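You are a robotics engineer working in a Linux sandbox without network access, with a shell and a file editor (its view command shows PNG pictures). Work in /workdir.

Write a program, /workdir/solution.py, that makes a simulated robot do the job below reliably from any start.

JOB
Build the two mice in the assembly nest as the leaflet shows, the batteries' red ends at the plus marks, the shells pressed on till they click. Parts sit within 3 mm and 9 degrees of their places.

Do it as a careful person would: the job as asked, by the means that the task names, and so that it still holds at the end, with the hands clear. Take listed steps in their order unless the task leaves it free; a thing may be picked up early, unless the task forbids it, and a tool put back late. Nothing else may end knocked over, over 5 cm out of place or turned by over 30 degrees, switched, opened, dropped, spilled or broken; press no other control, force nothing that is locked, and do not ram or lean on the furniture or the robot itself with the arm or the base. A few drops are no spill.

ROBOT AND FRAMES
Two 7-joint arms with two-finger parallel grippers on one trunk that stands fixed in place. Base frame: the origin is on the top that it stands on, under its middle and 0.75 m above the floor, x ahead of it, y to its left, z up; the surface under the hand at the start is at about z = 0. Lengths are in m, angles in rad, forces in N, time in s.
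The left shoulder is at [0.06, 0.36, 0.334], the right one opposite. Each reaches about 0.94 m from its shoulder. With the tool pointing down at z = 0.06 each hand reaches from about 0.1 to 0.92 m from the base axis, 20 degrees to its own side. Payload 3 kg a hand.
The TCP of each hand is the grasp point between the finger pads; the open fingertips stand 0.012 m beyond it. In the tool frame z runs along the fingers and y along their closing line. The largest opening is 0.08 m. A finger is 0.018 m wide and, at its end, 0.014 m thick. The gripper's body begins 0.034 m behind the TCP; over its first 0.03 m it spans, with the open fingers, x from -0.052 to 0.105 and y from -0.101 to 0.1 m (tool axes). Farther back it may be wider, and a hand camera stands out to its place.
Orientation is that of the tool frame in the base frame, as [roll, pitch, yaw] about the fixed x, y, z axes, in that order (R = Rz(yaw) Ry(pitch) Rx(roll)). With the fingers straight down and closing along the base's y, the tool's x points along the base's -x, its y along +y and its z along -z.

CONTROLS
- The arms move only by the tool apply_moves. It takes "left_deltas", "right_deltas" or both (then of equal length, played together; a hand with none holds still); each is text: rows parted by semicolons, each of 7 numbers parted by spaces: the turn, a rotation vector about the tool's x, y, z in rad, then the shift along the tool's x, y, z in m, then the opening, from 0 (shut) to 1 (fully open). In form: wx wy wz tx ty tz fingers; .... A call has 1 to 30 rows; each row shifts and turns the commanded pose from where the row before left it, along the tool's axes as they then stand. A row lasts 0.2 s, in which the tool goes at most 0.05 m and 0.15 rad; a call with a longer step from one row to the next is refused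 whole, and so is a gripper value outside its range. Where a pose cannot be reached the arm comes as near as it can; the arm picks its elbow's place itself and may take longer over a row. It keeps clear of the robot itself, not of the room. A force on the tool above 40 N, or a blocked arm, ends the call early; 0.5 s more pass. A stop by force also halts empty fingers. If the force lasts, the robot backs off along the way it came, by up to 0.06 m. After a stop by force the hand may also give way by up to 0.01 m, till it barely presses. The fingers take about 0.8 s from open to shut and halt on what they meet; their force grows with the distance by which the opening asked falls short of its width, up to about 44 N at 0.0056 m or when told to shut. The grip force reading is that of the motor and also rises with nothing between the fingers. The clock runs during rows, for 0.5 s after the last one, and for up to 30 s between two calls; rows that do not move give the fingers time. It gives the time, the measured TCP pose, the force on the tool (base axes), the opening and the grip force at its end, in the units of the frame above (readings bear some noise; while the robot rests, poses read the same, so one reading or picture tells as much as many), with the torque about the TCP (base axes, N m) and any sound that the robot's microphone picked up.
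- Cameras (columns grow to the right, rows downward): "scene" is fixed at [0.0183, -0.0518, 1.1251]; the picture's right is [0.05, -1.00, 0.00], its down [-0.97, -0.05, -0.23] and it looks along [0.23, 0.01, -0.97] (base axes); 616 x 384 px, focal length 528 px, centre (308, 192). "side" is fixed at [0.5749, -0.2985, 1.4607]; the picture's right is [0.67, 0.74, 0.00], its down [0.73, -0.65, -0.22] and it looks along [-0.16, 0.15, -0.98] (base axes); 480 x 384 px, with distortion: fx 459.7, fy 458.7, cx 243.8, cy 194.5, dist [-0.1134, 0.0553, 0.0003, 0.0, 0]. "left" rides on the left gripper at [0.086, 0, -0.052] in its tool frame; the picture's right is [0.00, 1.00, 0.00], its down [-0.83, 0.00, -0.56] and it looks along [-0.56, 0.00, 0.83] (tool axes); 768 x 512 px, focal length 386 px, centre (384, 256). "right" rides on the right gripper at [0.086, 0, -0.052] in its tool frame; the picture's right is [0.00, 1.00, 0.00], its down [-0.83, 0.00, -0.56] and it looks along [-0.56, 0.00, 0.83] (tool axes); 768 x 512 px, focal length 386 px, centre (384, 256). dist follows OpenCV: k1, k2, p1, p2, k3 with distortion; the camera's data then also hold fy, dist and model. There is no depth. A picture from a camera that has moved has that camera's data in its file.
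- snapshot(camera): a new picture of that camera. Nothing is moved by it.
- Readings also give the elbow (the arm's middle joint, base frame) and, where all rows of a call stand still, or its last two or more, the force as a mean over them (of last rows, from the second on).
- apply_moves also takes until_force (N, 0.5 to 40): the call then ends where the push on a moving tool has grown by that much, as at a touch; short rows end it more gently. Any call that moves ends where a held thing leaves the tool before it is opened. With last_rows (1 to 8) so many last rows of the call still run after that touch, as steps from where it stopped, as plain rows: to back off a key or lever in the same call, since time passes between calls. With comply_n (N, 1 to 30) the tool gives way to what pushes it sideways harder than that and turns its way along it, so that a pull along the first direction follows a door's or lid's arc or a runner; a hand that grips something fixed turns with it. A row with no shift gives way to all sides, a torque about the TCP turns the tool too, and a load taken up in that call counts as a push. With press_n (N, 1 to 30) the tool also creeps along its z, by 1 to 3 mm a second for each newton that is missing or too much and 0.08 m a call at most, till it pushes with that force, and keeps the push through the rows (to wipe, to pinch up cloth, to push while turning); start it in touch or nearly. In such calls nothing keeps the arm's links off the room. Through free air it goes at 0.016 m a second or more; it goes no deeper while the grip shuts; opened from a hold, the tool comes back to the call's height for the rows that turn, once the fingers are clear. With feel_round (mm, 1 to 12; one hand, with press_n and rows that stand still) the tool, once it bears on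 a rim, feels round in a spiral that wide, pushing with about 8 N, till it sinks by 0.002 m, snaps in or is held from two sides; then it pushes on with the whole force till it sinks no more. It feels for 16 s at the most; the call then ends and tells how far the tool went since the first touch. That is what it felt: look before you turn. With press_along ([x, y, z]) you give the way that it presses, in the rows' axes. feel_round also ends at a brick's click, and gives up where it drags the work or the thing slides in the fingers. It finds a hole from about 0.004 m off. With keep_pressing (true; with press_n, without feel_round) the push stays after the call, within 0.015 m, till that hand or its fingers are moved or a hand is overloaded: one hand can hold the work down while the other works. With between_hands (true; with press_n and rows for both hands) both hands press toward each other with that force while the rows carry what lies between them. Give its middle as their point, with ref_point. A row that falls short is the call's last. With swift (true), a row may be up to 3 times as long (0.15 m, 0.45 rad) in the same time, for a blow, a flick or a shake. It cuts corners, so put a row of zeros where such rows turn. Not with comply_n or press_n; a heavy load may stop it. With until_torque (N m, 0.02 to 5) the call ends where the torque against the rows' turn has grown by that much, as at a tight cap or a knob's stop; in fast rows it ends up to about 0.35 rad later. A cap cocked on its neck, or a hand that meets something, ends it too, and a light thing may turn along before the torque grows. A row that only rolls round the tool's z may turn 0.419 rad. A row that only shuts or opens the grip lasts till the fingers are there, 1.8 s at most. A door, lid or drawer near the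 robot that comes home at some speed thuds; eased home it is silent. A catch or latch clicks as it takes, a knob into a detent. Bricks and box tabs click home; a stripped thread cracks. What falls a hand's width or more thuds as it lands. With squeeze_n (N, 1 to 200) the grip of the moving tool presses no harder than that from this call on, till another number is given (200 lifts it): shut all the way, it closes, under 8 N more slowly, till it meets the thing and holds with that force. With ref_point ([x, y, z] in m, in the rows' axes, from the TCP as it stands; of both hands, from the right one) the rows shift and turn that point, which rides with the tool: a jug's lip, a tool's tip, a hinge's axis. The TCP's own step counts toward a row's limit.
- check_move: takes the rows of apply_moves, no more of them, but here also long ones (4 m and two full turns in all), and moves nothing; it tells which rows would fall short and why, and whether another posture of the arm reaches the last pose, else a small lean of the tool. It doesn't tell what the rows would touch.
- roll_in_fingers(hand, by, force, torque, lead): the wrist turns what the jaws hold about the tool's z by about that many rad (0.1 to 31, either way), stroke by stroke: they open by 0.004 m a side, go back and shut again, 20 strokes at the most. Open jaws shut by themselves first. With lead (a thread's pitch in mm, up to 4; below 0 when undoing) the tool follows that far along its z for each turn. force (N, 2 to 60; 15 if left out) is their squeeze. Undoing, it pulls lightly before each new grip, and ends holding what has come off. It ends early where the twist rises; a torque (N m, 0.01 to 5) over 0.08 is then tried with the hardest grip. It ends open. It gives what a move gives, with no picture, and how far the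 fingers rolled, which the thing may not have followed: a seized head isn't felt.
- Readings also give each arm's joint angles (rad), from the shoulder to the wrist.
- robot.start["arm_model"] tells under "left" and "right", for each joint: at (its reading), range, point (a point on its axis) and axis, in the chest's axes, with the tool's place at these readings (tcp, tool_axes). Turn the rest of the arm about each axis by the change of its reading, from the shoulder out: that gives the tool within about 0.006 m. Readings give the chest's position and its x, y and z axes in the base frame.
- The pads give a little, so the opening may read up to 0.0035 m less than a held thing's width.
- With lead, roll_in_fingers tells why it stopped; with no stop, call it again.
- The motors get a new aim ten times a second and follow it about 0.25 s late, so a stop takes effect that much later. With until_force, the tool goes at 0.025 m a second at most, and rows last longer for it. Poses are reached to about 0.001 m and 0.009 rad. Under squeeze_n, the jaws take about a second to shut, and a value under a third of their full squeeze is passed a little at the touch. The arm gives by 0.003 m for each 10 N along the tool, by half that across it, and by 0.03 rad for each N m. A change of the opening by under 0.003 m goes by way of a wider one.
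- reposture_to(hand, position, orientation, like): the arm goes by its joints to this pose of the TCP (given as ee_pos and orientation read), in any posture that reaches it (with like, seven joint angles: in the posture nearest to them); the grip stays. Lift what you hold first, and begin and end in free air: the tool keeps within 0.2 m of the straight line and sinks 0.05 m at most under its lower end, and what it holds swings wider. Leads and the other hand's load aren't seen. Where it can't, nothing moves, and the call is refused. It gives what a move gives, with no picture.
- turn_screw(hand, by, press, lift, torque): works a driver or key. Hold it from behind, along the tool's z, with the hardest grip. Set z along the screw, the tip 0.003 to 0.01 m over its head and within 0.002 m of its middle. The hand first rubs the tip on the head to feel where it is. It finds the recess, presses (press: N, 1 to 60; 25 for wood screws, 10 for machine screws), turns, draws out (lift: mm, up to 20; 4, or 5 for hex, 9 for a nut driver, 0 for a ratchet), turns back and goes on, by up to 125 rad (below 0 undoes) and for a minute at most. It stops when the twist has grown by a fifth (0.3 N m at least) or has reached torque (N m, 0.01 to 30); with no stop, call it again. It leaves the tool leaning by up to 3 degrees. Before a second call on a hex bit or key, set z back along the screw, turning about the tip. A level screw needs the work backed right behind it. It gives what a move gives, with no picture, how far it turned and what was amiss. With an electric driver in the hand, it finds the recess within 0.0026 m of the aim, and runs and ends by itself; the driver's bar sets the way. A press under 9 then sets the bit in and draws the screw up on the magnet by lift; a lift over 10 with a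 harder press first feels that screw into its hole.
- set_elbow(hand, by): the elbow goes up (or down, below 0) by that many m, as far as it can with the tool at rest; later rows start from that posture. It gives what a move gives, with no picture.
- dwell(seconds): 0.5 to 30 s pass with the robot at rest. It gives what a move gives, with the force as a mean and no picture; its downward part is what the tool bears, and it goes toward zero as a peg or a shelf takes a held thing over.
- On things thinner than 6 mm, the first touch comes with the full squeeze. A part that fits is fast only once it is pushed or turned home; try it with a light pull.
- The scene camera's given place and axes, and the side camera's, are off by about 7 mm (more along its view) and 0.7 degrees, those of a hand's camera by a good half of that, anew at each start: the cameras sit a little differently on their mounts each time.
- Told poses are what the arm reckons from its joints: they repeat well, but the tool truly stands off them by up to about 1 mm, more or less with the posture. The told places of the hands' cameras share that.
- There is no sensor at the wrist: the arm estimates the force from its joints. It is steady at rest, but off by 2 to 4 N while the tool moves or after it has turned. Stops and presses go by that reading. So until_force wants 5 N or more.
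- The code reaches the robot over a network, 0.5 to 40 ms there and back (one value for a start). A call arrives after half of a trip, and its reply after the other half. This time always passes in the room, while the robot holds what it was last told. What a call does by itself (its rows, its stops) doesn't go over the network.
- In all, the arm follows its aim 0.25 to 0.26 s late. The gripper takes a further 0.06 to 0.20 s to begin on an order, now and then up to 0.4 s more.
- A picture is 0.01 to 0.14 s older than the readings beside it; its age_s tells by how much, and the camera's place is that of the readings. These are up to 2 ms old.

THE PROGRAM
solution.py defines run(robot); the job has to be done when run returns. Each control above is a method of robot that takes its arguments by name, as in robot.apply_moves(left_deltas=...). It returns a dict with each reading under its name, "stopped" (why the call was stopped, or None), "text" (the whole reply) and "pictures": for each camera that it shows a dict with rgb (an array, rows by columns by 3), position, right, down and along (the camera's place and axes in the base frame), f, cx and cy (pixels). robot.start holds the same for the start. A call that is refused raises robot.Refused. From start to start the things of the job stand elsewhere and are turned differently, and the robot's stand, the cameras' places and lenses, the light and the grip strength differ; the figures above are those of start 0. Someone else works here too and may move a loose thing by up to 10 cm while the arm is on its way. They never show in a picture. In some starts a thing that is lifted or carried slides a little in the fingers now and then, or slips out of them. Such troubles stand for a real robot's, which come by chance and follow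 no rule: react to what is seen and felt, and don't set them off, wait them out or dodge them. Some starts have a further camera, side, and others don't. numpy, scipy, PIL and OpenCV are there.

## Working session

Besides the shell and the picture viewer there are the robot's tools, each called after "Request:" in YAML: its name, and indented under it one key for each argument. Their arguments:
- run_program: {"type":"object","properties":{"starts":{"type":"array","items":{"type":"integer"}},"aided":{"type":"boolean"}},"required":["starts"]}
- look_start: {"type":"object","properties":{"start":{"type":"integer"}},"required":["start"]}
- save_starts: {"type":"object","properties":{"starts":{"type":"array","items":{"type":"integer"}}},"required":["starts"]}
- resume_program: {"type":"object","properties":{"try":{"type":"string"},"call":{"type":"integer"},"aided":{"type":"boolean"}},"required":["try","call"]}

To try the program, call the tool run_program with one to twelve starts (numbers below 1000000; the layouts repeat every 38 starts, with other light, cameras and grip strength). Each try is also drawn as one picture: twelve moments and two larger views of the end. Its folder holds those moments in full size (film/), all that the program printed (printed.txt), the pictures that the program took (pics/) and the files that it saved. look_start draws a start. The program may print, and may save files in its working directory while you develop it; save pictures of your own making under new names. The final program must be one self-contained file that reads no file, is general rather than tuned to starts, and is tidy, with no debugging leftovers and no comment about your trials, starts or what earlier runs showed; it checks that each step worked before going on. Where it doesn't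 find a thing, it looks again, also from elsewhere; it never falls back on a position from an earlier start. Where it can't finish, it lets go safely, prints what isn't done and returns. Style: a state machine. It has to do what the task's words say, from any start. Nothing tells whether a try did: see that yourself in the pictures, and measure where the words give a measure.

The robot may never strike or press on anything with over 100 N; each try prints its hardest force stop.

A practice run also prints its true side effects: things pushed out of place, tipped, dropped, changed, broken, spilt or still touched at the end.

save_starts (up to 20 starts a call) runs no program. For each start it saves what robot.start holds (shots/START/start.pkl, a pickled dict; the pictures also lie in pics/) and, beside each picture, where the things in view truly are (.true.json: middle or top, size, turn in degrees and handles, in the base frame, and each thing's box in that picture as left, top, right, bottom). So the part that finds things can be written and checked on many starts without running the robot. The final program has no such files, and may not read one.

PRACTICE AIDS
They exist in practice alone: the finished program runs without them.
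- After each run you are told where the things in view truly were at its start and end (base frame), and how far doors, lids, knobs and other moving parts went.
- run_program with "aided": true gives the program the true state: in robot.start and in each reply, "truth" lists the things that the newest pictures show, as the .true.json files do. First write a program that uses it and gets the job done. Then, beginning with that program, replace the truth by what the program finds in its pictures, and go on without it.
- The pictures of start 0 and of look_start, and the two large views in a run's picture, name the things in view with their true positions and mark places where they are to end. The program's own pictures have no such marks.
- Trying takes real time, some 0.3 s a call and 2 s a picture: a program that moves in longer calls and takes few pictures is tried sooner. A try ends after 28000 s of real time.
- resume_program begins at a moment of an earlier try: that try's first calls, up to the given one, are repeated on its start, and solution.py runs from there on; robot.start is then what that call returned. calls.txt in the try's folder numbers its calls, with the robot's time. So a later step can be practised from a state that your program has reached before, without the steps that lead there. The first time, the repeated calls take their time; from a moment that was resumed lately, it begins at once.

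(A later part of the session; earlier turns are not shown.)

```bash
cd /workdir; cat dev/src/e_*.py dev/src/f_*.py dev/src/g_*.py
```

```text
# ---------------------------------------------------------------- free space and ways through it

BENCH_DEPTH = 0.715     # the wall stands this far ahead
HEADROOM = 0.06         # all that lies on the bench, and the finished mice, stay below this
MARGIN = 0.025          # the room that a travelling arm keeps, where it can

SLAB = Mesh(box(0, 0, 4000, 4000, -2000, 0, "table"))
TABLE = Thing(SLAB, shift())


def clearance(points, radii, things, margin=MARGIN):
    """The least distance of each set of balls from the things, if it is under the margin."""
    room = np.full(points.shape[:-1], np.inf)
    for thing in things:
        local = apply(inverse(thing.pose), points)
        near = np.maximum(thing.mesh.low - local, local - thing.mesh.high).max(-1) - radii < margin
        if near.any():
            spots = local[near]
            outside = np.min([(spots @ planes[:, :3].T + planes[:, 3]).max(-1) for planes in thing.mesh.hulls], axis=0)
            room[near] = np.minimum(room[near], outside)
    return np.minimum((room - radii).min(-1), margin)


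def ball_gap(centres, radii, other_centres, other_radii):
    squares = (dot(centres, centres)[..., None] + dot(other_centres, other_centres)[..., None, :]
               - 2 * centres @ np.swapaxes(other_centres, -1, -2))
    return (np.sqrt(np.abs(squares)) - radii[:, None] - other_radii).min((-1, -2))


def corners(mesh):
    return np.array(list(itertools.product(*zip(mesh.low, mesh.high))))


class Space:
    """The walls, the post and whatever else stands tall, and ways for an arm between them."""

    def __init__(self, arms):
        self.arms = arms
        self.side_wall = Thing(SLAB, shift(y=-0.6) @ turn("x", -90))
        self.stands = [Thing(post_mesh(), shift())] + [Thing(plinth_mesh(), shift(*arm.shoulder[:2])) for arm in arms]
        self.fixed = [Thing(SLAB, shift(x=BENCH_DEPTH) @ turn("y", -90)), self.side_wall] + self.stands
        self.tall = [Thing(Mesh(box(600, 0, 300, 3000, 0, 270, "paper")), shift())]
        self.random = np.random.default_rng(1)

    def lay_out(self, nest, leaflet):
        """The bench ends to the right of this station, and another station begins to its left."""
        y = nest.pose[1, 3]
        self.side_wall.pose[1, 3] = y - 0.68
        self.tall = [leaflet, Thing(Mesh(box(800, 500, 1000, 1000, 0, 270, "paper")), shift(y=y + 0.6))]

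    def other(self, arm):
        return self.arms[arm is self.arms[0]]

    def body_room(self, arm, joints, things, beside):
        """The room round an arm's links and hand, with the other arm at the joint angles beside."""
        other = self.other(arm)
        balls, radii, links = arm.balls(joints).astype(np.float32), arm.radii.astype(np.float32), arm.ball_links
        outer, far, root = links > 1, links > 3, links <= 1
        return np.minimum.reduce([
            clearance(balls[..., outer, :], radii[outer], self.fixed + self.tall + things),
            ball_gap(balls, radii, other.balls(beside).astype(np.float32), other.radii.astype(np.float32)) - 0.02,
            ball_gap(balls[..., far, :], radii[far], balls[..., root, :], radii[root])])

    def travel_room(self, arm, joints, beside):
        """The room round an arm, its fingers and its load, which all keep above the things on the bench."""
        points = corners(fingers_mesh(round(arm.width / MM)))
        if arm.load:
            points = np.vstack([points, apply(arm.grip, corners(arm.load.mesh))])
        points = apply(arm.tool(joints), points)
        floor = [Thing(SLAB, shift(z=HEADROOM - 0.01))]
        return np.minimum(self.body_room(arm, joints, floor, beside), clearance(points, 0.01, self.fixed + self.tall + floor))

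    def route(self, arm, goal):
        """The corners of a clear way in joint space to the goal, or None."""
        straight = np.linspace(arm.joints, goal, 4)
        blend = np.maximum(1 - np.abs(np.linspace(0, 3, 55)[:, None] - np.arange(4)), 0)
        ways, spread = straight[None], np.full((4, 7), 0.3) * np.array([0, 1, 1, 0])[:, None]
        for attempt in range(16):
            path = blend @ ways
            room = self.travel_room(arm, path, self.other(arm).joints)
            gone = np.cumsum(np.linalg.norm(np.diff(path, axis=1, prepend=path[:, :1]) * JOINT_WEIGHTS, axis=-1), axis=1)
            wanted = np.minimum(room[:, :1] + 0.03 * gone, room[:, -1:] + 0.03 * (gone[:, -1:] - gone))
            short = np.maximum(np.minimum(wanted, 0.7 * MARGIN) - 0.003 - room, 0).sum(1)
            order = np.argsort(gone[:, -1] + 30 * short + (short > 0))
            if short[order[0]] == 0:
                return ways[order[0], 1:] if attempt else straight[-1:]
            trials = ways[order[:5]].mean(0) + spread * (0.4, 1, 2)[attempt % 3] * self.random.normal(size=(40, 4, 7))
            trials[:, 1:3] = np.clip(trials[:, 1:3], arm.limits[:, 0] + 0.1, arm.limits[:, 1] - 0.1)
            ways = np.concatenate([ways[order[:3]], trials])
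        return None
# ---------------------------------------------------------------- the robot's controls

class Setback(Exception):
    """Something didn't go as planned."""


class Rig:
    """The robot, with its readings kept in the arms."""

    def __init__(self, robot):
        self.robot = robot
        start = robot.start
        chest = shift(*start["chest position"])
        chest[:3, :3] = np.transpose(start["chest axes"])
        self.arms = [Arm(name, start["arm_model"][name], chest) for name in ("left", "right")]
        self.space = Space(self.arms)
        self.sounds = []
        self.read(start)
        for arm in self.arms:
            arm.aim = arm.pose
            arm.mount = inverse(arm.pose) @ camera_pose(start["pictures"][arm.name])

    def read(self, reply):
        for arm in self.arms:
            arm.pose = shift(*reply[arm.name + "_ee_pos"])
            arm.pose[:3, :3] = Rotation.from_euler("xyz", reply[arm.name + "_orientation"]).as_matrix()
            arm.joints = np.array(reply[arm.name + "_joint angles"])
            arm.width, arm.force = reply[arm.name + "_width"], np.array(reply[arm.name + "_force"])
        self.stop = reply.get("stopped")
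        self.sounds += [reply["heard"]] if reply.get("heard") else []
        return not self.stop

    def play(self, arm, way, **options):
        """Aim at these poses, one a row; true if nothing stopped the arm."""
        for first in range(0, len(way), 30):
            poses = [arm.aim] + way[first:first + 30]
            steps = [step_of(inverse(a) @ b) for a, b in zip(poses, poses[1:])]
            rows = [" ".join(f"{value:.7f}" for value in (*step[3:], *step[:3], arm.opening / OPEN)) for step in steps]
            if not self.read(self.robot.apply_moves(**{arm.name + "_deltas": "; ".join(rows)}, **options)):
                on_line = "on the row's line" in self.stop
                arm.aim = nearest_on(poses, arm.pose) if on_line else arm.pose
                return False
            arm.aim = arm.pose if "press_n" in options else poses[-1]
            distance, angle = gap(arm.aim, arm.pose)
            if distance > 0.015 or angle > 5 * DEG:
                self.stop, arm.aim = "it fell short", arm.pose
                return False
        return True

    def slide(self, arm, *poses, pace=0.02, rest=2, **options):
        """Go straight through these poses, at a pace in m a row."""
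        way = []
        for here, pose in zip((arm.aim, *poses), poses):
            whole = step_of(inverse(here) @ pose)
            count = int(max(np.linalg.norm(whole[:3]) / pace, np.linalg.norm(whole[3:]) / 0.12)) + 1
            way += [here @ pose_of(whole * (k + 1) / count) for k in range(count)]
        return self.play(arm, way + way[-1:] * rest, **options)

    def move(self, arm, pose, **options):
        """A straight move that nothing should stop."""
        if not self.slide(arm, pose, **options):
            raise Setback(f"the {arm.name} arm was stopped: {self.stop}")

    def jaws(self, arm, opening, squeeze=200):
        arm.opening = float(np.clip(opening, 0, OPEN))
        if abs(arm.width - arm.opening) > 0.001:
            self.play(arm, [arm.aim] * 3, squeeze_n=squeeze)

    def swing(self, arm, joints, pose=None):
        """Go by the joints to a posture, along a clear way and in hops too short to stray from it."""
        way = self.space.route(arm, joints)
        if way is None:
            raise Setback(f"the {arm.name} arm has no clear way")
        hops = []
        for here, corner in zip([arm.joints, *way], way):
            count = int(np.abs((corner - here) * JOINT_WEIGHTS).max() / 0.7) + 1
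            hops += list(np.linspace(here, corner, count + 1)[1:])
        for hop in hops:
            aim = pose if pose is not None and hop is hops[-1] else arm.tool(hop)
            angles = Rotation.from_matrix(aim[:3, :3]).as_euler("xyz")
            try:
                arrived = self.read(self.robot.reposture_to(hand=arm.name, position=aim[:3, 3].tolist(),
                                                            orientation=angles.tolist(), like=hop.tolist()))
                arm.aim = aim if arrived else arm.pose
            except self.robot.Refused:      # rows may go nearer to the other arm
                arrived = self.slide(arm, *arm.tool(np.linspace(arm.joints, hop, 8)[1:-1]), aim, pace=0.03)
            if not arrived:
                raise Setback(f"the {arm.name} arm was stopped: {self.stop}")
            if arm.load and arm.width < 0.002:
                raise Setback(f"the {arm.load.kind.name} has left the fingers")

    def ways_to(self, arm, poses, costs):
        """The cost, joint angles and pose of the free postures that reach any of the poses, best first."""
        joints, strain = arm.postures(np.array(poses))
        which, kind = np.nonzero(np.isfinite(strain))
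        joints = joints[which, kind]
        room = self.space.travel_room(arm, joints, self.space.other(arm).rest)
        cost = (strain + np.reshape(costs, (-1, 1)))[which, kind] + 40 * (MARGIN - room) + 0.15 * np.abs(joints - arm.joints) @ JOINT_WEIGHTS
        return [(cost[k], joints[k], poses[which[k]]) for k in np.argsort(cost) if room[k] > 0.003]

    def park(self, arm):
        if np.abs(arm.joints - arm.rest).max() > 0.2:
            self.swing(arm, arm.rest)

    def picture(self, arm):
        picture = self.robot.snapshot(camera=arm.name)["pictures"][arm.name]
        rgb = picture["rgb"].astype(np.float32)
        if arm.tint is None:
            arm.tint = unit(np.median(rgb[200:].reshape(-1, 3), axis=0)) * 3 ** 0.5
        rgb /= (arm.tint * np.median(rgb[200::4, ::4])).astype(np.float32)
        return rgb, (picture["f"], picture["cx"], picture["cy"])

    def look(self, arm):
        rgb, lens = self.picture(arm)
        if not arm.sighted:
            self.sight(arm, rgb, lens)
        return View(rgb, lens, arm.pose @ arm.mount, [(fingers_mesh(round(arm.width / MM, 1)), arm.pose)])

    @staticmethod
    def sight(arm, rgb, lens):
        """Correct the camera's place on the hand from where it sees the open fingers."""
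        views, mesh, slack = [View(rgb, lens, DOWN @ arm.mount, [])], fingers_mesh(round(arm.width / MM)), (4, 4, 4, 0.4, 0.4, 0.4)
        fits = []
        for offset in sorted(itertools.product((0, -0.006, 0.006), repeat=3), key=np.linalg.norm):
            seed = DOWN @ arm.mount @ shift(*offset) @ inverse(arm.mount)
            fits.append(fit(mesh, seed, views, [], slack, (24, 8, 3), home=DOWN))
            if sum(score > 0.5 for _, score in fits) == 2:
                break
        pose, score = fit(mesh, max(fits, key=lambda found: found[1])[0], views, [], slack, (3, 2, 2), home=DOWN)
        if score > 0.45:
            arm.mount, arm.sighted = inverse(pose) @ DOWN @ arm.mount, True


def camera_pose(picture):
    pose = shift(*picture["position"])
    pose[:3, :3] = Rotation.from_matrix(np.transpose([picture[key] for key in ("right", "down", "along")])).as_matrix()
    return pose


def nearest_on(way, pose):
    """The pose along a way that lies nearest to a given one."""
    along = [a @ pose_of(share * step_of(inverse(a) @ b)) for a, b in zip(way, way[1:]) for share in np.linspace(0, 1, 21)]
    return min(along, key=lambda other: np.linalg.norm(other[:3, 3] - pose[:3, 3]))
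# ---------------------------------------------------------------- kinds of things, their grips and their seats

@dataclass(eq=False)
class Grip:
    tool: np.ndarray        # the tool's pose in the part's frame
    skew: np.ndarray        # the part of that by which the pads stand askew; the shutting fingers may turn it away
    width: float            # the part's width between the pads, square and askew
    span: float
    cost: float             # 0 for the surest grip

    @property
    def held(self):
        """The part's pose in the tool's frame, once it lies square between the pads."""
        return self.skew @ inverse(self.tool)


def both_ways(*angles):
    return (0, *(side * angle for angle in angles for side in (-1, 1)))


def pinch(x, tips, width, cost=0.0, y=0.0, yaw=0.0, length=17, tilts=(0,), twists=(0,), rolls=(0,)):
    """Grips from above on a piece of this width and length at (x, y), with the fingers' lowest point at the height tips (mm).

    The hand stands either way round; it is tilted about its closing line, twisted about the vertical and rolled sideways.
    """
    grips = []
    for way, tilt, twist, roll in itertools.product((0, 180), tilts, twists, rolls):
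        square = turn("z", yaw) @ turn("y", tilt) @ turn("z", way) @ DOWN
        edge = apply(square, np.c_[PAD_EDGE[:, 0], np.zeros(len(PAD_EDGE)), PAD_EDGE[:, 1]])
        spot = np.average(edge, axis=0, weights=np.exp(-edge[:, 2] / 3))
        lift = tips - edge[:, 2].min() + (width / 2 + 12) * np.sin(abs(roll) * DEG)
        square = shift(*np.array([x - spot[0], y - spot[1], lift]) * MM) @ square
        tool = about(np.array([x, y, tips + 3]) * MM, turn("z", yaw + twist) @ turn("x", roll) @ turn("z", -yaw)) @ square
        span = (width + length * np.sin(abs(twist) * DEG)) / np.cos(twist * DEG) + 6 * np.sin(abs(roll) * DEG)
        extra = 0.3 * bool(tilt) + abs(tilt) / 40 + bool(twist) + abs(twist) / 20 + abs(roll) / 8
        grips.append(Grip(tool, inverse(square) @ tool, width * MM, span * MM, cost + extra))
    return grips


def turned_grips(grips, motion, cost=0.0):
    return [replace(grip, tool=motion @ grip.tool, cost=grip.cost + cost) for grip in grips]


TILTS = both_ways(15, 30, 42)


def base_grips():
    grips = pinch(-5, 1.2, 57.4, tilts=TILTS) + pinch(8, 1.2, 57.1, 0.4) + pinch(-18, 1.2, 57.5, 0.6, tilts=TILTS)
    return grips + pinch(-35, 9.5, 18.4, 2, tilts=TILTS) + pinch(-35, 9.5, 10.9, 2, yaw=90, tilts=TILTS)


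def board_grips():
    grips = pinch(7.95, 9.8, 14.6, length=10, tilts=both_ways(12, 25, 38), twists=both_ways(20))
    grips += pinch(7.95, 7.8, 14.6, rolls=(-13, 13), tilts=both_ways(20))
    return grips + pinch(7.95, 5.5, 10, 1, yaw=90) + pinch(7.95, 9.8, 10, 1.2, yaw=90, length=14.6, tilts=TILTS, twists=both_ways(20))


def wheel_grips():
    grips = pinch(0, 3.6, 6.8)
    for (tilt, tips), side in itertools.product(((15, 4.9), (30, 5.7), (45, 5.9)), (-1, 1)):
        grips += turned_grips(pinch(0, tips, 6.8), turn("y", side * tilt), tilt / 40)
    for tilt in (-55, -35, 35, 55):
        grips += turned_grips(pinch(0, -3, 21.4, yaw=90), turn("x", tilt), 2)
    return grips


def battery_grips():
    grips = pinch(0, -2.2, 10, yaw=90) + pinch(0, -3.4, 10, 0.2, yaw=90, tilts=TILTS, twists=both_ways(20, 40))
    grips += pinch(0, -3.4, 43.7, 1.5, length=4, tilts=TILTS)
    for y in (-14, 14):
        grips += pinch(0, -3.4, 10, 1.5, y=y, yaw=90, tilts=TILTS, twists=both_ways(30))
    return grips


def receiver_grips():
    grips = pinch(0, 9.5, 15.6, length=7.5, tilts=TILTS, twists=both_ways(20))
    grips += pinch(0, 11, 7.5, 0.8, yaw=90, length=15.6, tilts=TILTS, twists=both_ways(25))
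    for side in (-1, 1):
        lying = about(np.array([0, 0, 14.8 * MM]), turn("y", side * 90))
        grips += turned_grips(pinch(0, 12, 15.6, tilts=-side * np.array([0, 45, 50, 55])), lying, 1)
    return grips


def shell_grips(end, near):
    grips = pinch(end * near, 1.5, 57.3, tilts=TILTS, rolls=both_ways(7)) + pinch(end * 19, 1.5, 56.6, 1, tilts=TILTS)
    return grips + pinch(end * near, 9.2, 57.3, 1.2, tilts=TILTS) + pinch(end * 13, 1.5, 57.3, 1, tilts=TILTS, twists=(-15, 15), length=8)


FLAT = ("y", 0)
EITHER_WAY = (shift(), turn("z", 180))


@dataclass(eq=False)
class Kind:
    name: str
    mesh: Mesh
    count: int = 1
    yaws: range = range(0, 360, 15)         # the headings to try when looking for it
    seeds: int = 4                          # how many likely places to try
    least: float = 0.6                      # the least score at which it counts as found
    rests: tuple = (FLAT,)                  # the turns that give its ways of lying
    perches: bool = False                   # it may well lie aslant on other things
    round: bool = False                     # a turn about its y makes no difference
    grips: tuple = ()
    seat: np.ndarray = None                 # its place in the mouse (a base's: in its half of the nest)
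    twins: tuple = (shift(),)               # turns that make no difference there
    hover: float = 0.015                    # how far above its seat it is lined up
    drop: float = 0.0                       # how far above its seat the fingers must stop
    squeeze: float = 200
    clicks: bool = False


NEST = Kind("nest", nest_mesh(), yaws=range(-20, 21, 5), seeds=2)
LEAFLET = Kind("leaflet", leaflet_mesh())
HOLDER = Kind("holder", holder_mesh(), 2, range(-90, 90, 8))
CRADLE = shift(z=0.0258)    # a wheel's place in a holder

BOARD = Kind("circuit board", board_mesh(), 2, perches=True, grips=board_grips(), seat=shift(0.0192, 0, 0.0105), squeeze=25)
WHEEL = Kind("wheel", wheel_mesh(), 2, range(0, 360, 30), rests=(FLAT, ("x", 55)), round=True, grips=wheel_grips(),
             seat=shift(0.02715, 0, 0.0251), twins=EITHER_WAY, squeeze=25)
BATTERY = Kind("battery", battery_mesh(), 2, perches=True, round=True, grips=battery_grips(), seat=shift(-0.016, 0, 0.0132),
               hover=0.02, drop=0.0053, squeeze=25)
RECEIVER = Kind("receiver", receiver_mesh(), 2, range(0, 360, 20), 7, 0.9, (FLAT, ("y", 90)), grips=receiver_grips(),
                seat=shift(-0.035, 0, 0.008), twins=EITHER_WAY, hover=0.013)

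COLOURS = {"white": 0.055, "blue": -0.055}      # each mouse's half of the nest
BASES = {colour: Kind(f"{colour} base", base_mesh(colour), grips=base_grips(), seat=shift(y=y, z=0.0198), hover=0.022)
         for colour, y in COLOURS.items()}
SHELLS, COVERS = ({colour: Kind(f"{colour} {name}", shell_mesh(colour, end), grips=shell_grips(end, near),
                                seat=shift(z=0.0068), hover=0.035, clicks=True) for colour in COLOURS}
                  for name, end, near in (("button shell", 1, 11.5), ("battery cover", -1, 9.5)))

# The leaflet's steps, each with the kind of part for either mouse.
STEPS = [BASES, *(dict.fromkeys(COLOURS, kind) for kind in (BOARD, WHEEL, BATTERY, RECEIVER)), SHELLS, COVERS]

# Things are looked for in this order, so that the plainer ones are blanked out for the rest.
SEARCH_ORDER = [[NEST], [LEAFLET], [HOLDER], [BOARD], [*BASES.values(), *SHELLS.values(), *COVERS.values()],
                [WHEEL], [BATTERY], [RECEIVER]]


def upright(kind, pose, up):
    """A pose with a round part turned about its axle so that its z points as far up as it can."""
    return pose @ turn("y", np.arctan2(pose[:3, 0] @ up, pose[:3, 2] @ up) / DEG) if kind.round else pose
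```

```bash
cd /workdir; cat dev/src/h_*.py dev/src/i_*.py
```

```text
# ---------------------------------------------------------------- finding things

@functools.cache
def pattern(mesh, rest):
    """Spots that a mesh shows from above, as (paint, weight, spots): the most telling paint first, a ring round it last."""
    lying = resting(mesh, rest)
    points = apply(lying, mesh.points)
    low, high = points.min(0), points.max(0)
    step = np.sqrt(np.prod((high - low)[:2])) / 30
    rim = min(2 * MM + 0.25 * high[2], 0.015)
    grid = np.stack(np.meshgrid(*(np.arange(a - rim - 3 * step, b + rim + 3 * step, step) for a, b in zip(low, high[:2]))), -1)
    above = View(None, (1e4, 0.5, 0.5), shift(z=10) @ turn("x", 180), [])
    pixels = above.project(level(grid.reshape(-1, 2), 0))
    depth, _, paint, owner = above.cast(pixels, [(mesh, lying)])
    inside = (owner == 0) & (paint > 0)
    away = ndimage.distance_transform_edt(~inside.reshape(grid.shape[:2])).ravel() * step
    spots = apply(above.pose, above.rays(pixels) * np.where(inside, depth, 10 - min(high[2] / 2, 0.01))[:, None])
    paints, counts = np.unique(paint[inside], return_counts=True)
    shares = np.sqrt(counts) / np.sqrt(counts).sum()
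    telling = counts * np.linalg.norm(tone(PAINT_COLOURS[paints]) - tone(PAINT_COLOURS[0]), axis=1) ** 2
    groups = [(paints[k], shares[k], inside & (paint == paints[k])) for k in np.argsort(-telling)]
    groups.append((groups[0][0], -0.6, (away > rim) & (away < rim + 2 * step)))
    random = np.random.default_rng(0)
    return [(paint, weight, apply(inverse(lying), random.permutation(spots[chosen])[:int(50 * abs(weight)) + 2]))
            for paint, weight, chosen in groups]


def resting(mesh, rest):
    """The pose of a mesh that is turned over by rest and lies on the level z = 0, its middle over the origin."""
    turned = turn(*rest) @ shift(*-mesh.centre)
    return shift(z=-apply(turned, mesh.points)[:, 2].min()) @ turned


def likeness(view, mesh, pose, rest=FLAT):
    """How well the colours in a view fit a mesh at a pose."""
    means = [sample(view.evidence(paint), view.project(apply(pose, spots))).mean() for paint, _, spots in pattern(mesh, rest)]
    return weigh(means, mesh, rest)


def weigh(means, mesh, rest):
    """One score from the evidence for each part of a pattern; without its most telling paint it is nothing."""
    return np.minimum(2 * means[0], 1) * sum(mean * np.float32(weight) for mean, (_, weight, _) in zip(means, pattern(mesh, rest)))


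class Search:
    """A search for things in a few views, in which some known things are blanked out."""

    def __init__(self, views, blanked, supports):
        self.views = [(view, view.covered(view.fingers + scene_of(blanked))) for view in views]
        self.others, self.supports = blanked + supports, supports

    def _plan(self, paint, origin, cell, shape):
        """The evidence for a paint on a level grid; near views count most."""
        total, weight = np.full(shape, 1e-7, np.float32), np.full(shape, 1e-6, np.float32)
        x, y = (origin[k] + cell * np.arange(shape[k], dtype=np.float32) for k in (0, 1))
        for view, covered in self.views:
            local = inverse(view.pose)[:3] @ np.array([(0, cell, 0, 0), (cell, 0, 0, 0), (*origin, 1)]).T
            lens = np.array([(view.focal, 0, view.middle[0]), (0, view.focal, view.middle[1]), (0, 0, 1)])
            free, evidence = (cv2.warpPerspective(image, lens @ local, shape[::-1], flags=cv2.INTER_LINEAR | cv2.WARP_INVERSE_MAP)
                              for image in ((~covered).astype(np.float32), view.evidence(paint)))
            ahead = local[2, 0] * np.arange(shape[1]) + local[2, 1] * np.arange(shape[0])[:, None] + local[2, 2] > 0
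            place = view.pose[:3, 3].tolist()
            worth = (free > 0.99) * ahead * (0.1 / ((x[:, None] - place[0]) ** 2 + (y - place[1]) ** 2 + place[2] ** 2)) ** 5
            total, weight = total + worth * evidence, weight + worth
        return (total / weight).astype(np.float32)

    def _seeds(self, kind, rest, area, count):
        """Poses within an area (two corners) at which the colours suggest a kind of thing, best first."""
        mesh, lying = kind.mesh, resting(kind.mesh, rest)
        size = np.ptp(apply(lying, mesh.points), axis=0)[:2].min()
        cell = np.clip(size / 14, 2 * MM, 6 * MM)
        low, border = np.array(area[0]), int((mesh.radius + 0.03) / cell)
        rows, columns = ((area[1] - low) / cell).astype(int) + 1
        shape = rows + 2 * border, columns + 2 * border
        plan = functools.cache(lambda paint, z: self._plan(paint, (*(low - border * cell), z * 2 * cell), cell, shape))

        def mean(paint, spots):
            cells = (spots / (cell, cell, 2 * cell)).round().astype(int) + (border, border, 0)
            return sum(plan(paint, z)[i:i + rows, j:j + columns] for i, j, z in cells) / len(cells)

        turned = [turn("z", yaw) @ lying for yaw in kind.yaws]
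        scores = np.array([weigh([mean(paint, apply(pose, spots)) for paint, _, spots in pattern(mesh, rest)], mesh, rest)
                           for pose in turned])
        seeds, reach, least = [], int(0.7 * size / cell) + 1, max(0.12, 0.45 * scores.max())
        for _ in range(count):
            _, i, j = np.unravel_index(scores.argmax(), scores.shape)
            if scores[:, i, j].max() < least:
                break
            window = scores[:, max(i - reach, 0):i + reach + 1, max(j - reach, 0):j + reach + 1]
            enough = 0.75 * window.max()
            while window.max() > enough:
                which, k, m = np.unravel_index(window.argmax(), window.shape)
                seeds.append(shift(*(low + cell * np.array([max(i - reach, 0) + k, max(j - reach, 0) + m]))) @ turned[which])
                window[np.cos((np.array(kind.yaws) - kind.yaws[which]) * DEG) > 0.6] = 0
            window[:] = 0
        return seeds

    def _clearest(self, mesh, rest, pose):
        """The nearest view that shows all of a thing, or else the nearest few that show some of it."""
        spots = apply(pose, np.vstack([spots for _, weight, spots in pattern(mesh, rest) if weight > 0]))
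        shares = []
        for view, covered in sorted(self.views, key=lambda pair: np.linalg.norm(pair[0].pose[:3, 3] - spots.mean(0))):
            pixels = view.project(spots)
            column, row = pixels[view.inside(pixels)].astype(int).T
            shares.append(((~covered[row, column]).sum() / len(spots), view))
            if shares[-1][0] > 0.9:
                return [view]
        return [view for share, view in sorted(shares, key=lambda pair: -pair[0])[:2] if share > 0.15]

    def settle(self, kind, pose):
        """The thing that the views show at about this pose."""
        mesh, centre = kind.mesh, apply(pose, kind.mesh.centre)
        rest = max(kind.rests, key=lambda rest: np.abs(turn(*rest)[2, :3] @ pose[2, :3]))
        others, views = nearby(self.others, centre, mesh.radius), self._clearest(mesh, rest, pose)
        if not views:
            return Thing(mesh, pose, kind)
        toward = views[0].pose[:3, 3] - centre
        reach = int(np.clip((0.003 + mesh.radius / 8) * views[0].focal / np.linalg.norm(toward), 5, 18))

        def attempt(seed, rise, tilt):
            found, score = fit(mesh, seed, views, scene_of(others), (8, 8, rise, tilt, tilt, 10), (reach, 4, 2))
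            return Thing(mesh, upright(kind, found, UP), kind, score + max(likeness(view, mesh, found, rest) for view in views))

        best = attempt(pose, 0.7, 0.4)
        if self.supports and kind is not WHEEL and clearance(centre[None], mesh.radius, others) < 0:
            ways = range(0, 360, 60) if 0.3 < best.score < 1.25 else ()
            for seed in [best.pose] + [about(centre, turn("z", way) @ turn("y", 18) @ turn("z", -way)) @ pose for way in ways]:
                leaning = attempt(shift(*toward * 0.005 / toward[2]) @ seed, 6, 8)
                best = leaning if leaning.score > best.score + 0.03 else best
        return best

    def candidates(self, kind, area, count):
        """Things of a kind that may lie in an area, each with its score."""
        for rest in kind.rests:
            for pose in self._seeds(kind, rest, area, count):
                yield self.settle(kind, shift(z=height_of(self.supports, apply(pose, kind.mesh.centre))) @ pose)


def overlap(a, b):
    """Whether the middle of either thing lies over the other."""
    def over(one, other):
        spot = apply(inverse(other.pose), np.r_[one.centre[:2], other.centre[2]])
        return (np.abs(spot - other.mesh.centre) < (other.mesh.high - other.mesh.low) / 2 + 2 * MM).all()
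    return over(a, b) or over(b, a)


def lies_over(upper, lower):
    outlines = [cv2.convexHull((thing.points[:, :2] / MM).astype(np.float32)) for thing in (upper, lower)]
    return cv2.intersectConvexConvex(*outlines)[0] > 3


def scene_of(things):
    return [(thing.mesh, thing.pose) for thing in things]


def nearby(things, point, distance):
    return [thing for thing in things if np.linalg.norm(thing.centre - point) < thing.mesh.radius + distance + 0.03]


def height_of(things, point):
    """How high the things reach at a point."""
    above = View(None, (1e4, 0.5, 0.5), shift(*point[:2], 1) @ turn("x", 180), [])
    depth = above.cast(np.array([(0.0, 0.0), (40, 40), (-40, -40)]), scene_of(things))[0]
    return max(1 - np.median(depth), 0)


class Bench:
    """What is known to lie on the bench."""

    def __init__(self, space):
        self.space = space
        self.things = []
        self.mice = {}              # by colour: the base in the nest, with all that is built on it
        self.used = Counter()       # how many parts of each kind are in the mice
        self.upset = set()          # kinds that have fallen or been pushed, and may lie anyhow

    def of(self, *kinds):
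        return [thing for thing in self.things if thing.kind in kinds]

    @property
    def nest(self):
        return self.of(NEST)[0]

    @property
    def parts(self):
        return [thing for thing in self.things if thing.kind.grips]

    def around(self, point, distance, without=None):
        return [thing for thing in nearby(self.things + list(self.mice.values()), point, distance) if thing is not without]

    def area(self, kind):
        """The corners of the area where a kind of thing may lie."""
        if kind is NEST:
            return np.array([(0.05, -0.6), (0.5, 0.5)])
        x, y = self.nest.pose[:2, 3]
        return np.array([(x + 0.19, y - 0.1), (x + 0.3, y + 0.11)] if kind is LEAFLET else [(-0.02, y - 0.56), (0.68, y + 0.57)])

    def scan(self, views, stale=(), window=(-np.inf, np.inf)):
        """Look within a window (two corners) for all that is missing, and afresh for the stale things; gives what was found."""
        self.things = [thing for thing in self.things if thing not in stale]
        known = len(self.things)
        for tier in SEARCH_ORDER:
            wanted = Counter({kind: kind.count - self.used[kind] - len(self.of(kind)) for kind in tier})
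            found = []
            for kind in +wanted:
                if kind is NEST or self.of(NEST):
                    hints = [thing.pose for thing in stale if thing.kind is kind]
                    found += self._candidates(kind, views, np.clip(self.area(kind), *window), hints)
            for thing in sorted(found, key=lambda thing: -thing.score):
                if thing.score > thing.kind.least and wanted[thing.kind] > 0 and not any(overlap(thing, other) for other in self.of(*tier)):
                    self.things.append(thing)
                    wanted[thing.kind] -= 1
        return self.things[known:]

    def _candidates(self, kind, views, area, hints):
        mice = list(self.mice.values())
        supports = self.of(NEST, HOLDER) + mice if kind.perches or kind is WHEEL or kind in self.upset else []
        if kind not in self.upset:
            supports = [thing for thing in supports if thing not in mice]
        search = Search(views, [thing for thing in self.space.stands + self.things + mice if thing not in supports], supports)
        if kind is WHEEL:
            hints = hints + [holder.pose @ CRADLE for holder in self.of(HOLDER)]
        if kind is LEAFLET:     # its print hides its colour, so its whole area is tried
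            hints = [shift(*spot) for spot in itertools.product(*map(np.arange, *area, (0.025, 0.025)))]
        found = [search.settle(kind, pose) for pose in hints]
        if kind not in (WHEEL, LEAFLET) or kind in self.upset:
            found += search.candidates(kind, area, kind.seeds)
        return found
# ---------------------------------------------------------------- choosing arms, grips and places

CARRY = HEADROOM + 0.012    # the height at which a load's lowest point travels
DETOUR = 6                  # the cost of setting a part down and gripping it anew
UNSURE = 8                  # how much more a grip's cost counts when the part is to be seated from it


@dataclass(eq=False)
class Reach:
    """How an arm brings its tool down to a pose, to pick a part up or to put it down."""
    arm: Arm
    pose: np.ndarray
    rise: float                 # how far above the pose the arm arrives and leaves
    cost: float
    gap: float                  # how much wider than the part the fingers open
    joints: np.ndarray = None   # the posture up there
    grip: Grip = None
    host: Thing = None          # what the part is put on, if not on the bench
    place: np.ndarray = None    # the part's pose on the host, or on the bench
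    colour: str = None          # the mouse that it is seated in

    @property
    def raised(self):
        return shift(z=self.rise) @ self.pose


@functools.cache
def finger_points(opening):
    mesh = fingers_mesh(opening)
    points = np.vstack([np.linspace(a, b, int(np.linalg.norm(b - a) / 0.003) + 2) for a, b in mesh.points[mesh.edges]])
    return np.unique(points[points[:, 2] > -0.036].round(4), axis=0)


def finger_cost(pose, width, gap, things):
    """How tight it is for the fingers at a pose, shut on a part and opened by a gap; infinite if they touch something."""
    points = apply(pose, np.vstack([finger_points(round(opening / MM)) for opening in (width, width + gap)]))
    room, side_room = clearance(np.stack([points, points + 3 * MM * UP]), 0, things + [TABLE], 4 * MM)
    return 2 - side_room / (2 * MM) if room > 0.3 * MM else np.inf


def rise_for(tool, part):
    return max(CARRY - min(part.points[:, 2].min(), tool[2, 3] - TIP), 0.035)


class Planner:
    def __init__(self, space, bench):
        self.space, self.bench = space, bench
        self.spoilt = Counter()     # what has gone wrong with this step so far, as extra cost

    def _posed(self, reaches, things):
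        """Those reaches that an arm can make, each with its best posture, cheapest first."""
        found = []
        for arm in self.space.arms:
            own = [reach for reach in reaches if reach.arm is arm]
            if not own:
                continue
            joints, strain = arm.postures(np.array([(reach.pose, reach.raised) for reach in own]))
            smooth = np.abs(joints[:, 0] - joints[:, 1]).max(-1) < 0.6
            cost = np.where(smooth, strain.max(1), np.inf)
            which, kind = np.nonzero(np.isfinite(cost))
            room = self.space.body_room(arm, joints[which, :, kind], things + [TABLE], self.space.other(arm).rest).min(-1)
            cost[which, kind] += np.where(room > 0.003, 40 * (MARGIN - room), np.inf)
            found += [replace(reach, joints=joints[k, 1, cost[k].argmin()], cost=reach.cost + cost[k].min())
                      for k, reach in enumerate(own) if np.isfinite(cost[k].min())]
        return sorted(found, key=lambda reach: reach.cost)

    def picks(self, part, others, costs):
        """Ways to pick a part up, by its grips with a cost between two bounds."""
        reaches, close = [], nearby(others + self.space.stands, part.centre, 0.06)
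        for grip in part.kind.grips:
            pose = part.pose @ grip.tool
            if costs[0] <= grip.cost < costs[1] and lean(pose) > 120 * DEG:
                cost, gap = min((finger_cost(pose, grip.span, gap, close) + extra, gap) for gap, extra in ((0.012, 0), (0.006, 0.6)))
                reaches += [Reach(arm, pose, rise_for(pose, part), cost + grip.cost + self.spoilt[arm, grip], gap, grip=grip)
                            for arm in self.space.arms if np.isfinite(cost)]
        return self._posed(reaches, others + [part])

    def _placings(self, arm, part, held, width, goals):
        """Ways to put a held part down; each goal is a host, a pose on it and a mouse's colour."""
        kind, reaches = part.kind, []
        held = upright(kind, held, -UP)
        for host, place, colour in goals:
            goal = replace(part, pose=place if host is None else host.pose @ place)
            pose = goal.pose @ inverse(held)
            if lean(pose) > 120 * DEG:
                drop, gap = (kind.drop, 0.004) if colour and kind.drop else (0, 0.008)
                pose = shift(z=drop) @ pose
                cost = finger_cost(pose, width, gap, self.bench.around(goal.centre, 0.06, part))
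                reaches += [Reach(arm, pose, rise_for(pose, goal), cost + self.spoilt[arm, colour], gap, host=host, place=place, colour=colour)
                            for _ in [0] if np.isfinite(cost)]
        return self._posed(reaches, self.bench.around(self.bench.nest.centre, 1, part))

    def seating(self, arm, part, held, width, colours):
        """The best way to seat a held part in one of these mice, or None."""
        goals = [(self.bench.mice.get(colour, self.bench.nest), part.kind.seat @ twin, colour)
                 for colour in colours for twin in part.kind.twins]
        return next(iter(self._placings(arm, part, held, width, goals)), None)

    def _free_spots(self, arm, part):
        """Spots on the bench with room for a part, within easy reach of this arm and of one that reaches the nest."""
        nest = self.bench.nest.centre
        spots = np.array([(x, nest[1] + y, 0.004) for x in np.arange(0.14, 0.6, 0.02) for y in np.arange(-0.48, 0.49, 0.02)])
        things = self.bench.around(nest, 1, part) + self.space.stands + self.space.tall
        room = clearance(spots[:, None], part.mesh.radius, things, 0.05)

        def stretch(arm, points):
            return np.maximum(np.abs(np.linalg.norm((points - arm.shoulder)[..., :2], axis=-1) - 0.51) - 0.17, 0)

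        cost = 60 * (0.05 - room) + np.linalg.norm(spots - nest, axis=1) + 20 * stretch(arm, spots)
        cost += 20 * np.min([stretch(other, spots) + stretch(other, nest) for other in self.space.arms], axis=0)
        cost[room < 0.005] = np.inf
        for _ in range(6):
            best = spots[cost.argmin()]
            if np.isfinite(cost.min()):
                yield best[:2]
            cost[np.linalg.norm(spots - best, axis=1) < 0.07] = np.inf

    def standing(self, arm, part, held, width):
        """The best way to set a held part down where it can be picked up well, or None."""
        if part.kind is WHEEL:
            wheels = [wheel for wheel in self.bench.of(WHEEL) if wheel is not part]
            goals = [(holder, CRADLE @ twin, None) for holder in self.bench.of(HOLDER) for twin in EITHER_WAY
                     if not any(overlap(holder, wheel) for wheel in wheels)]
            return next(iter(self._placings(arm, part, held, width, goals)), None)
        fallback = None
        for spot in self._free_spots(arm, part):
            goals = [(None, shift(*spot) @ turn("z", yaw) @ resting(part.mesh, FLAT), None) for yaw in range(0, 360, 45)]
            for reach in self._placings(arm, part, held, width, goals)[:2]:
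                picks = self.picks(replace(part, pose=reach.place), self.bench.around(np.r_[spot, 0], 0.2, part), (0, 0.1))
                if any(self._serves_nest(pick.arm) for pick in picks):
                    return reach
                fallback = fallback or reach
        return fallback

    def _serves_nest(self, arm):
        poses = [self.bench.nest.pose @ shift(x, y, 0.04) @ DOWN for x in (-0.035, 0.027) for y in COLOURS.values()]
        return np.isfinite(arm.postures(np.array(poses))[1].min(1)).all()

    def fetch(self, part, colours, without=None):
        """The best way to pick a part up for seating in one of these mice, or for setting it aside; or None."""
        others = [thing for thing in self.bench.around(part.centre, 0.3, part) if thing is not without]
        options = []
        for costs in itertools.pairwise((0, 0.5, 1.5, 2.5, np.inf)):
            for pick in self.picks(part, others, costs)[:12]:
                if not options or pick.cost + UNSURE * pick.grip.cost < min(total for total, _, _ in options):
                    seating = self.seating(pick.arm, part, pick.grip.held, pick.grip.width, colours)
                    options += [(pick.cost + seating.cost + UNSURE * pick.grip.cost, pick, True)] if seating else []
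                options.append((pick.cost + self.detour(part), pick, False))
            options.sort(key=lambda option: option[0])
            while options and options[0][0] < costs[1] + self.detour(part) + 1:
                total, pick, direct = options.pop(0)
                if direct or self.standing(pick.arm, part, pick.grip.held, pick.grip.width):
                    return replace(pick, cost=total)
        return None

    def detour(self, part):
        return DETOUR * (3 if part.kind is WHEEL else 1) + self.spoilt[part.kind]

    def destination(self, arm, grip, colours):
        """Where the part in this hand goes next."""
        seating = self.seating(arm, arm.load, arm.grip, grip.width, colours)
        if seating and seating.cost + UNSURE * grip.cost < self.detour(arm.load):
            return seating
        return self.standing(arm, arm.load, arm.grip, grip.width) or seating

    def burden(self, part):
        """A part that lies on this one, or None."""
        return next((other for other in self.bench.parts if other.kind is not WHEEL and other.centre[2] > part.centre[2] + MM
                     and other.mesh.radius < part.mesh.radius and lies_over(other, part)), None)

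    def blocker(self, part, colours):
        """A part that can be moved and keeps the hand from this one, or None."""
        others = sorted((other for other in nearby(self.bench.parts, part.centre, 0.1) if other is not part and other.kind is not WHEEL),
                        key=lambda other: np.linalg.norm(other.centre - part.centre))
        movable = [other for other in others if self.fetch(other, ())]
        return next((other for other in movable if self.fetch(part, colours, other)), movable[0] if movable else None)
```

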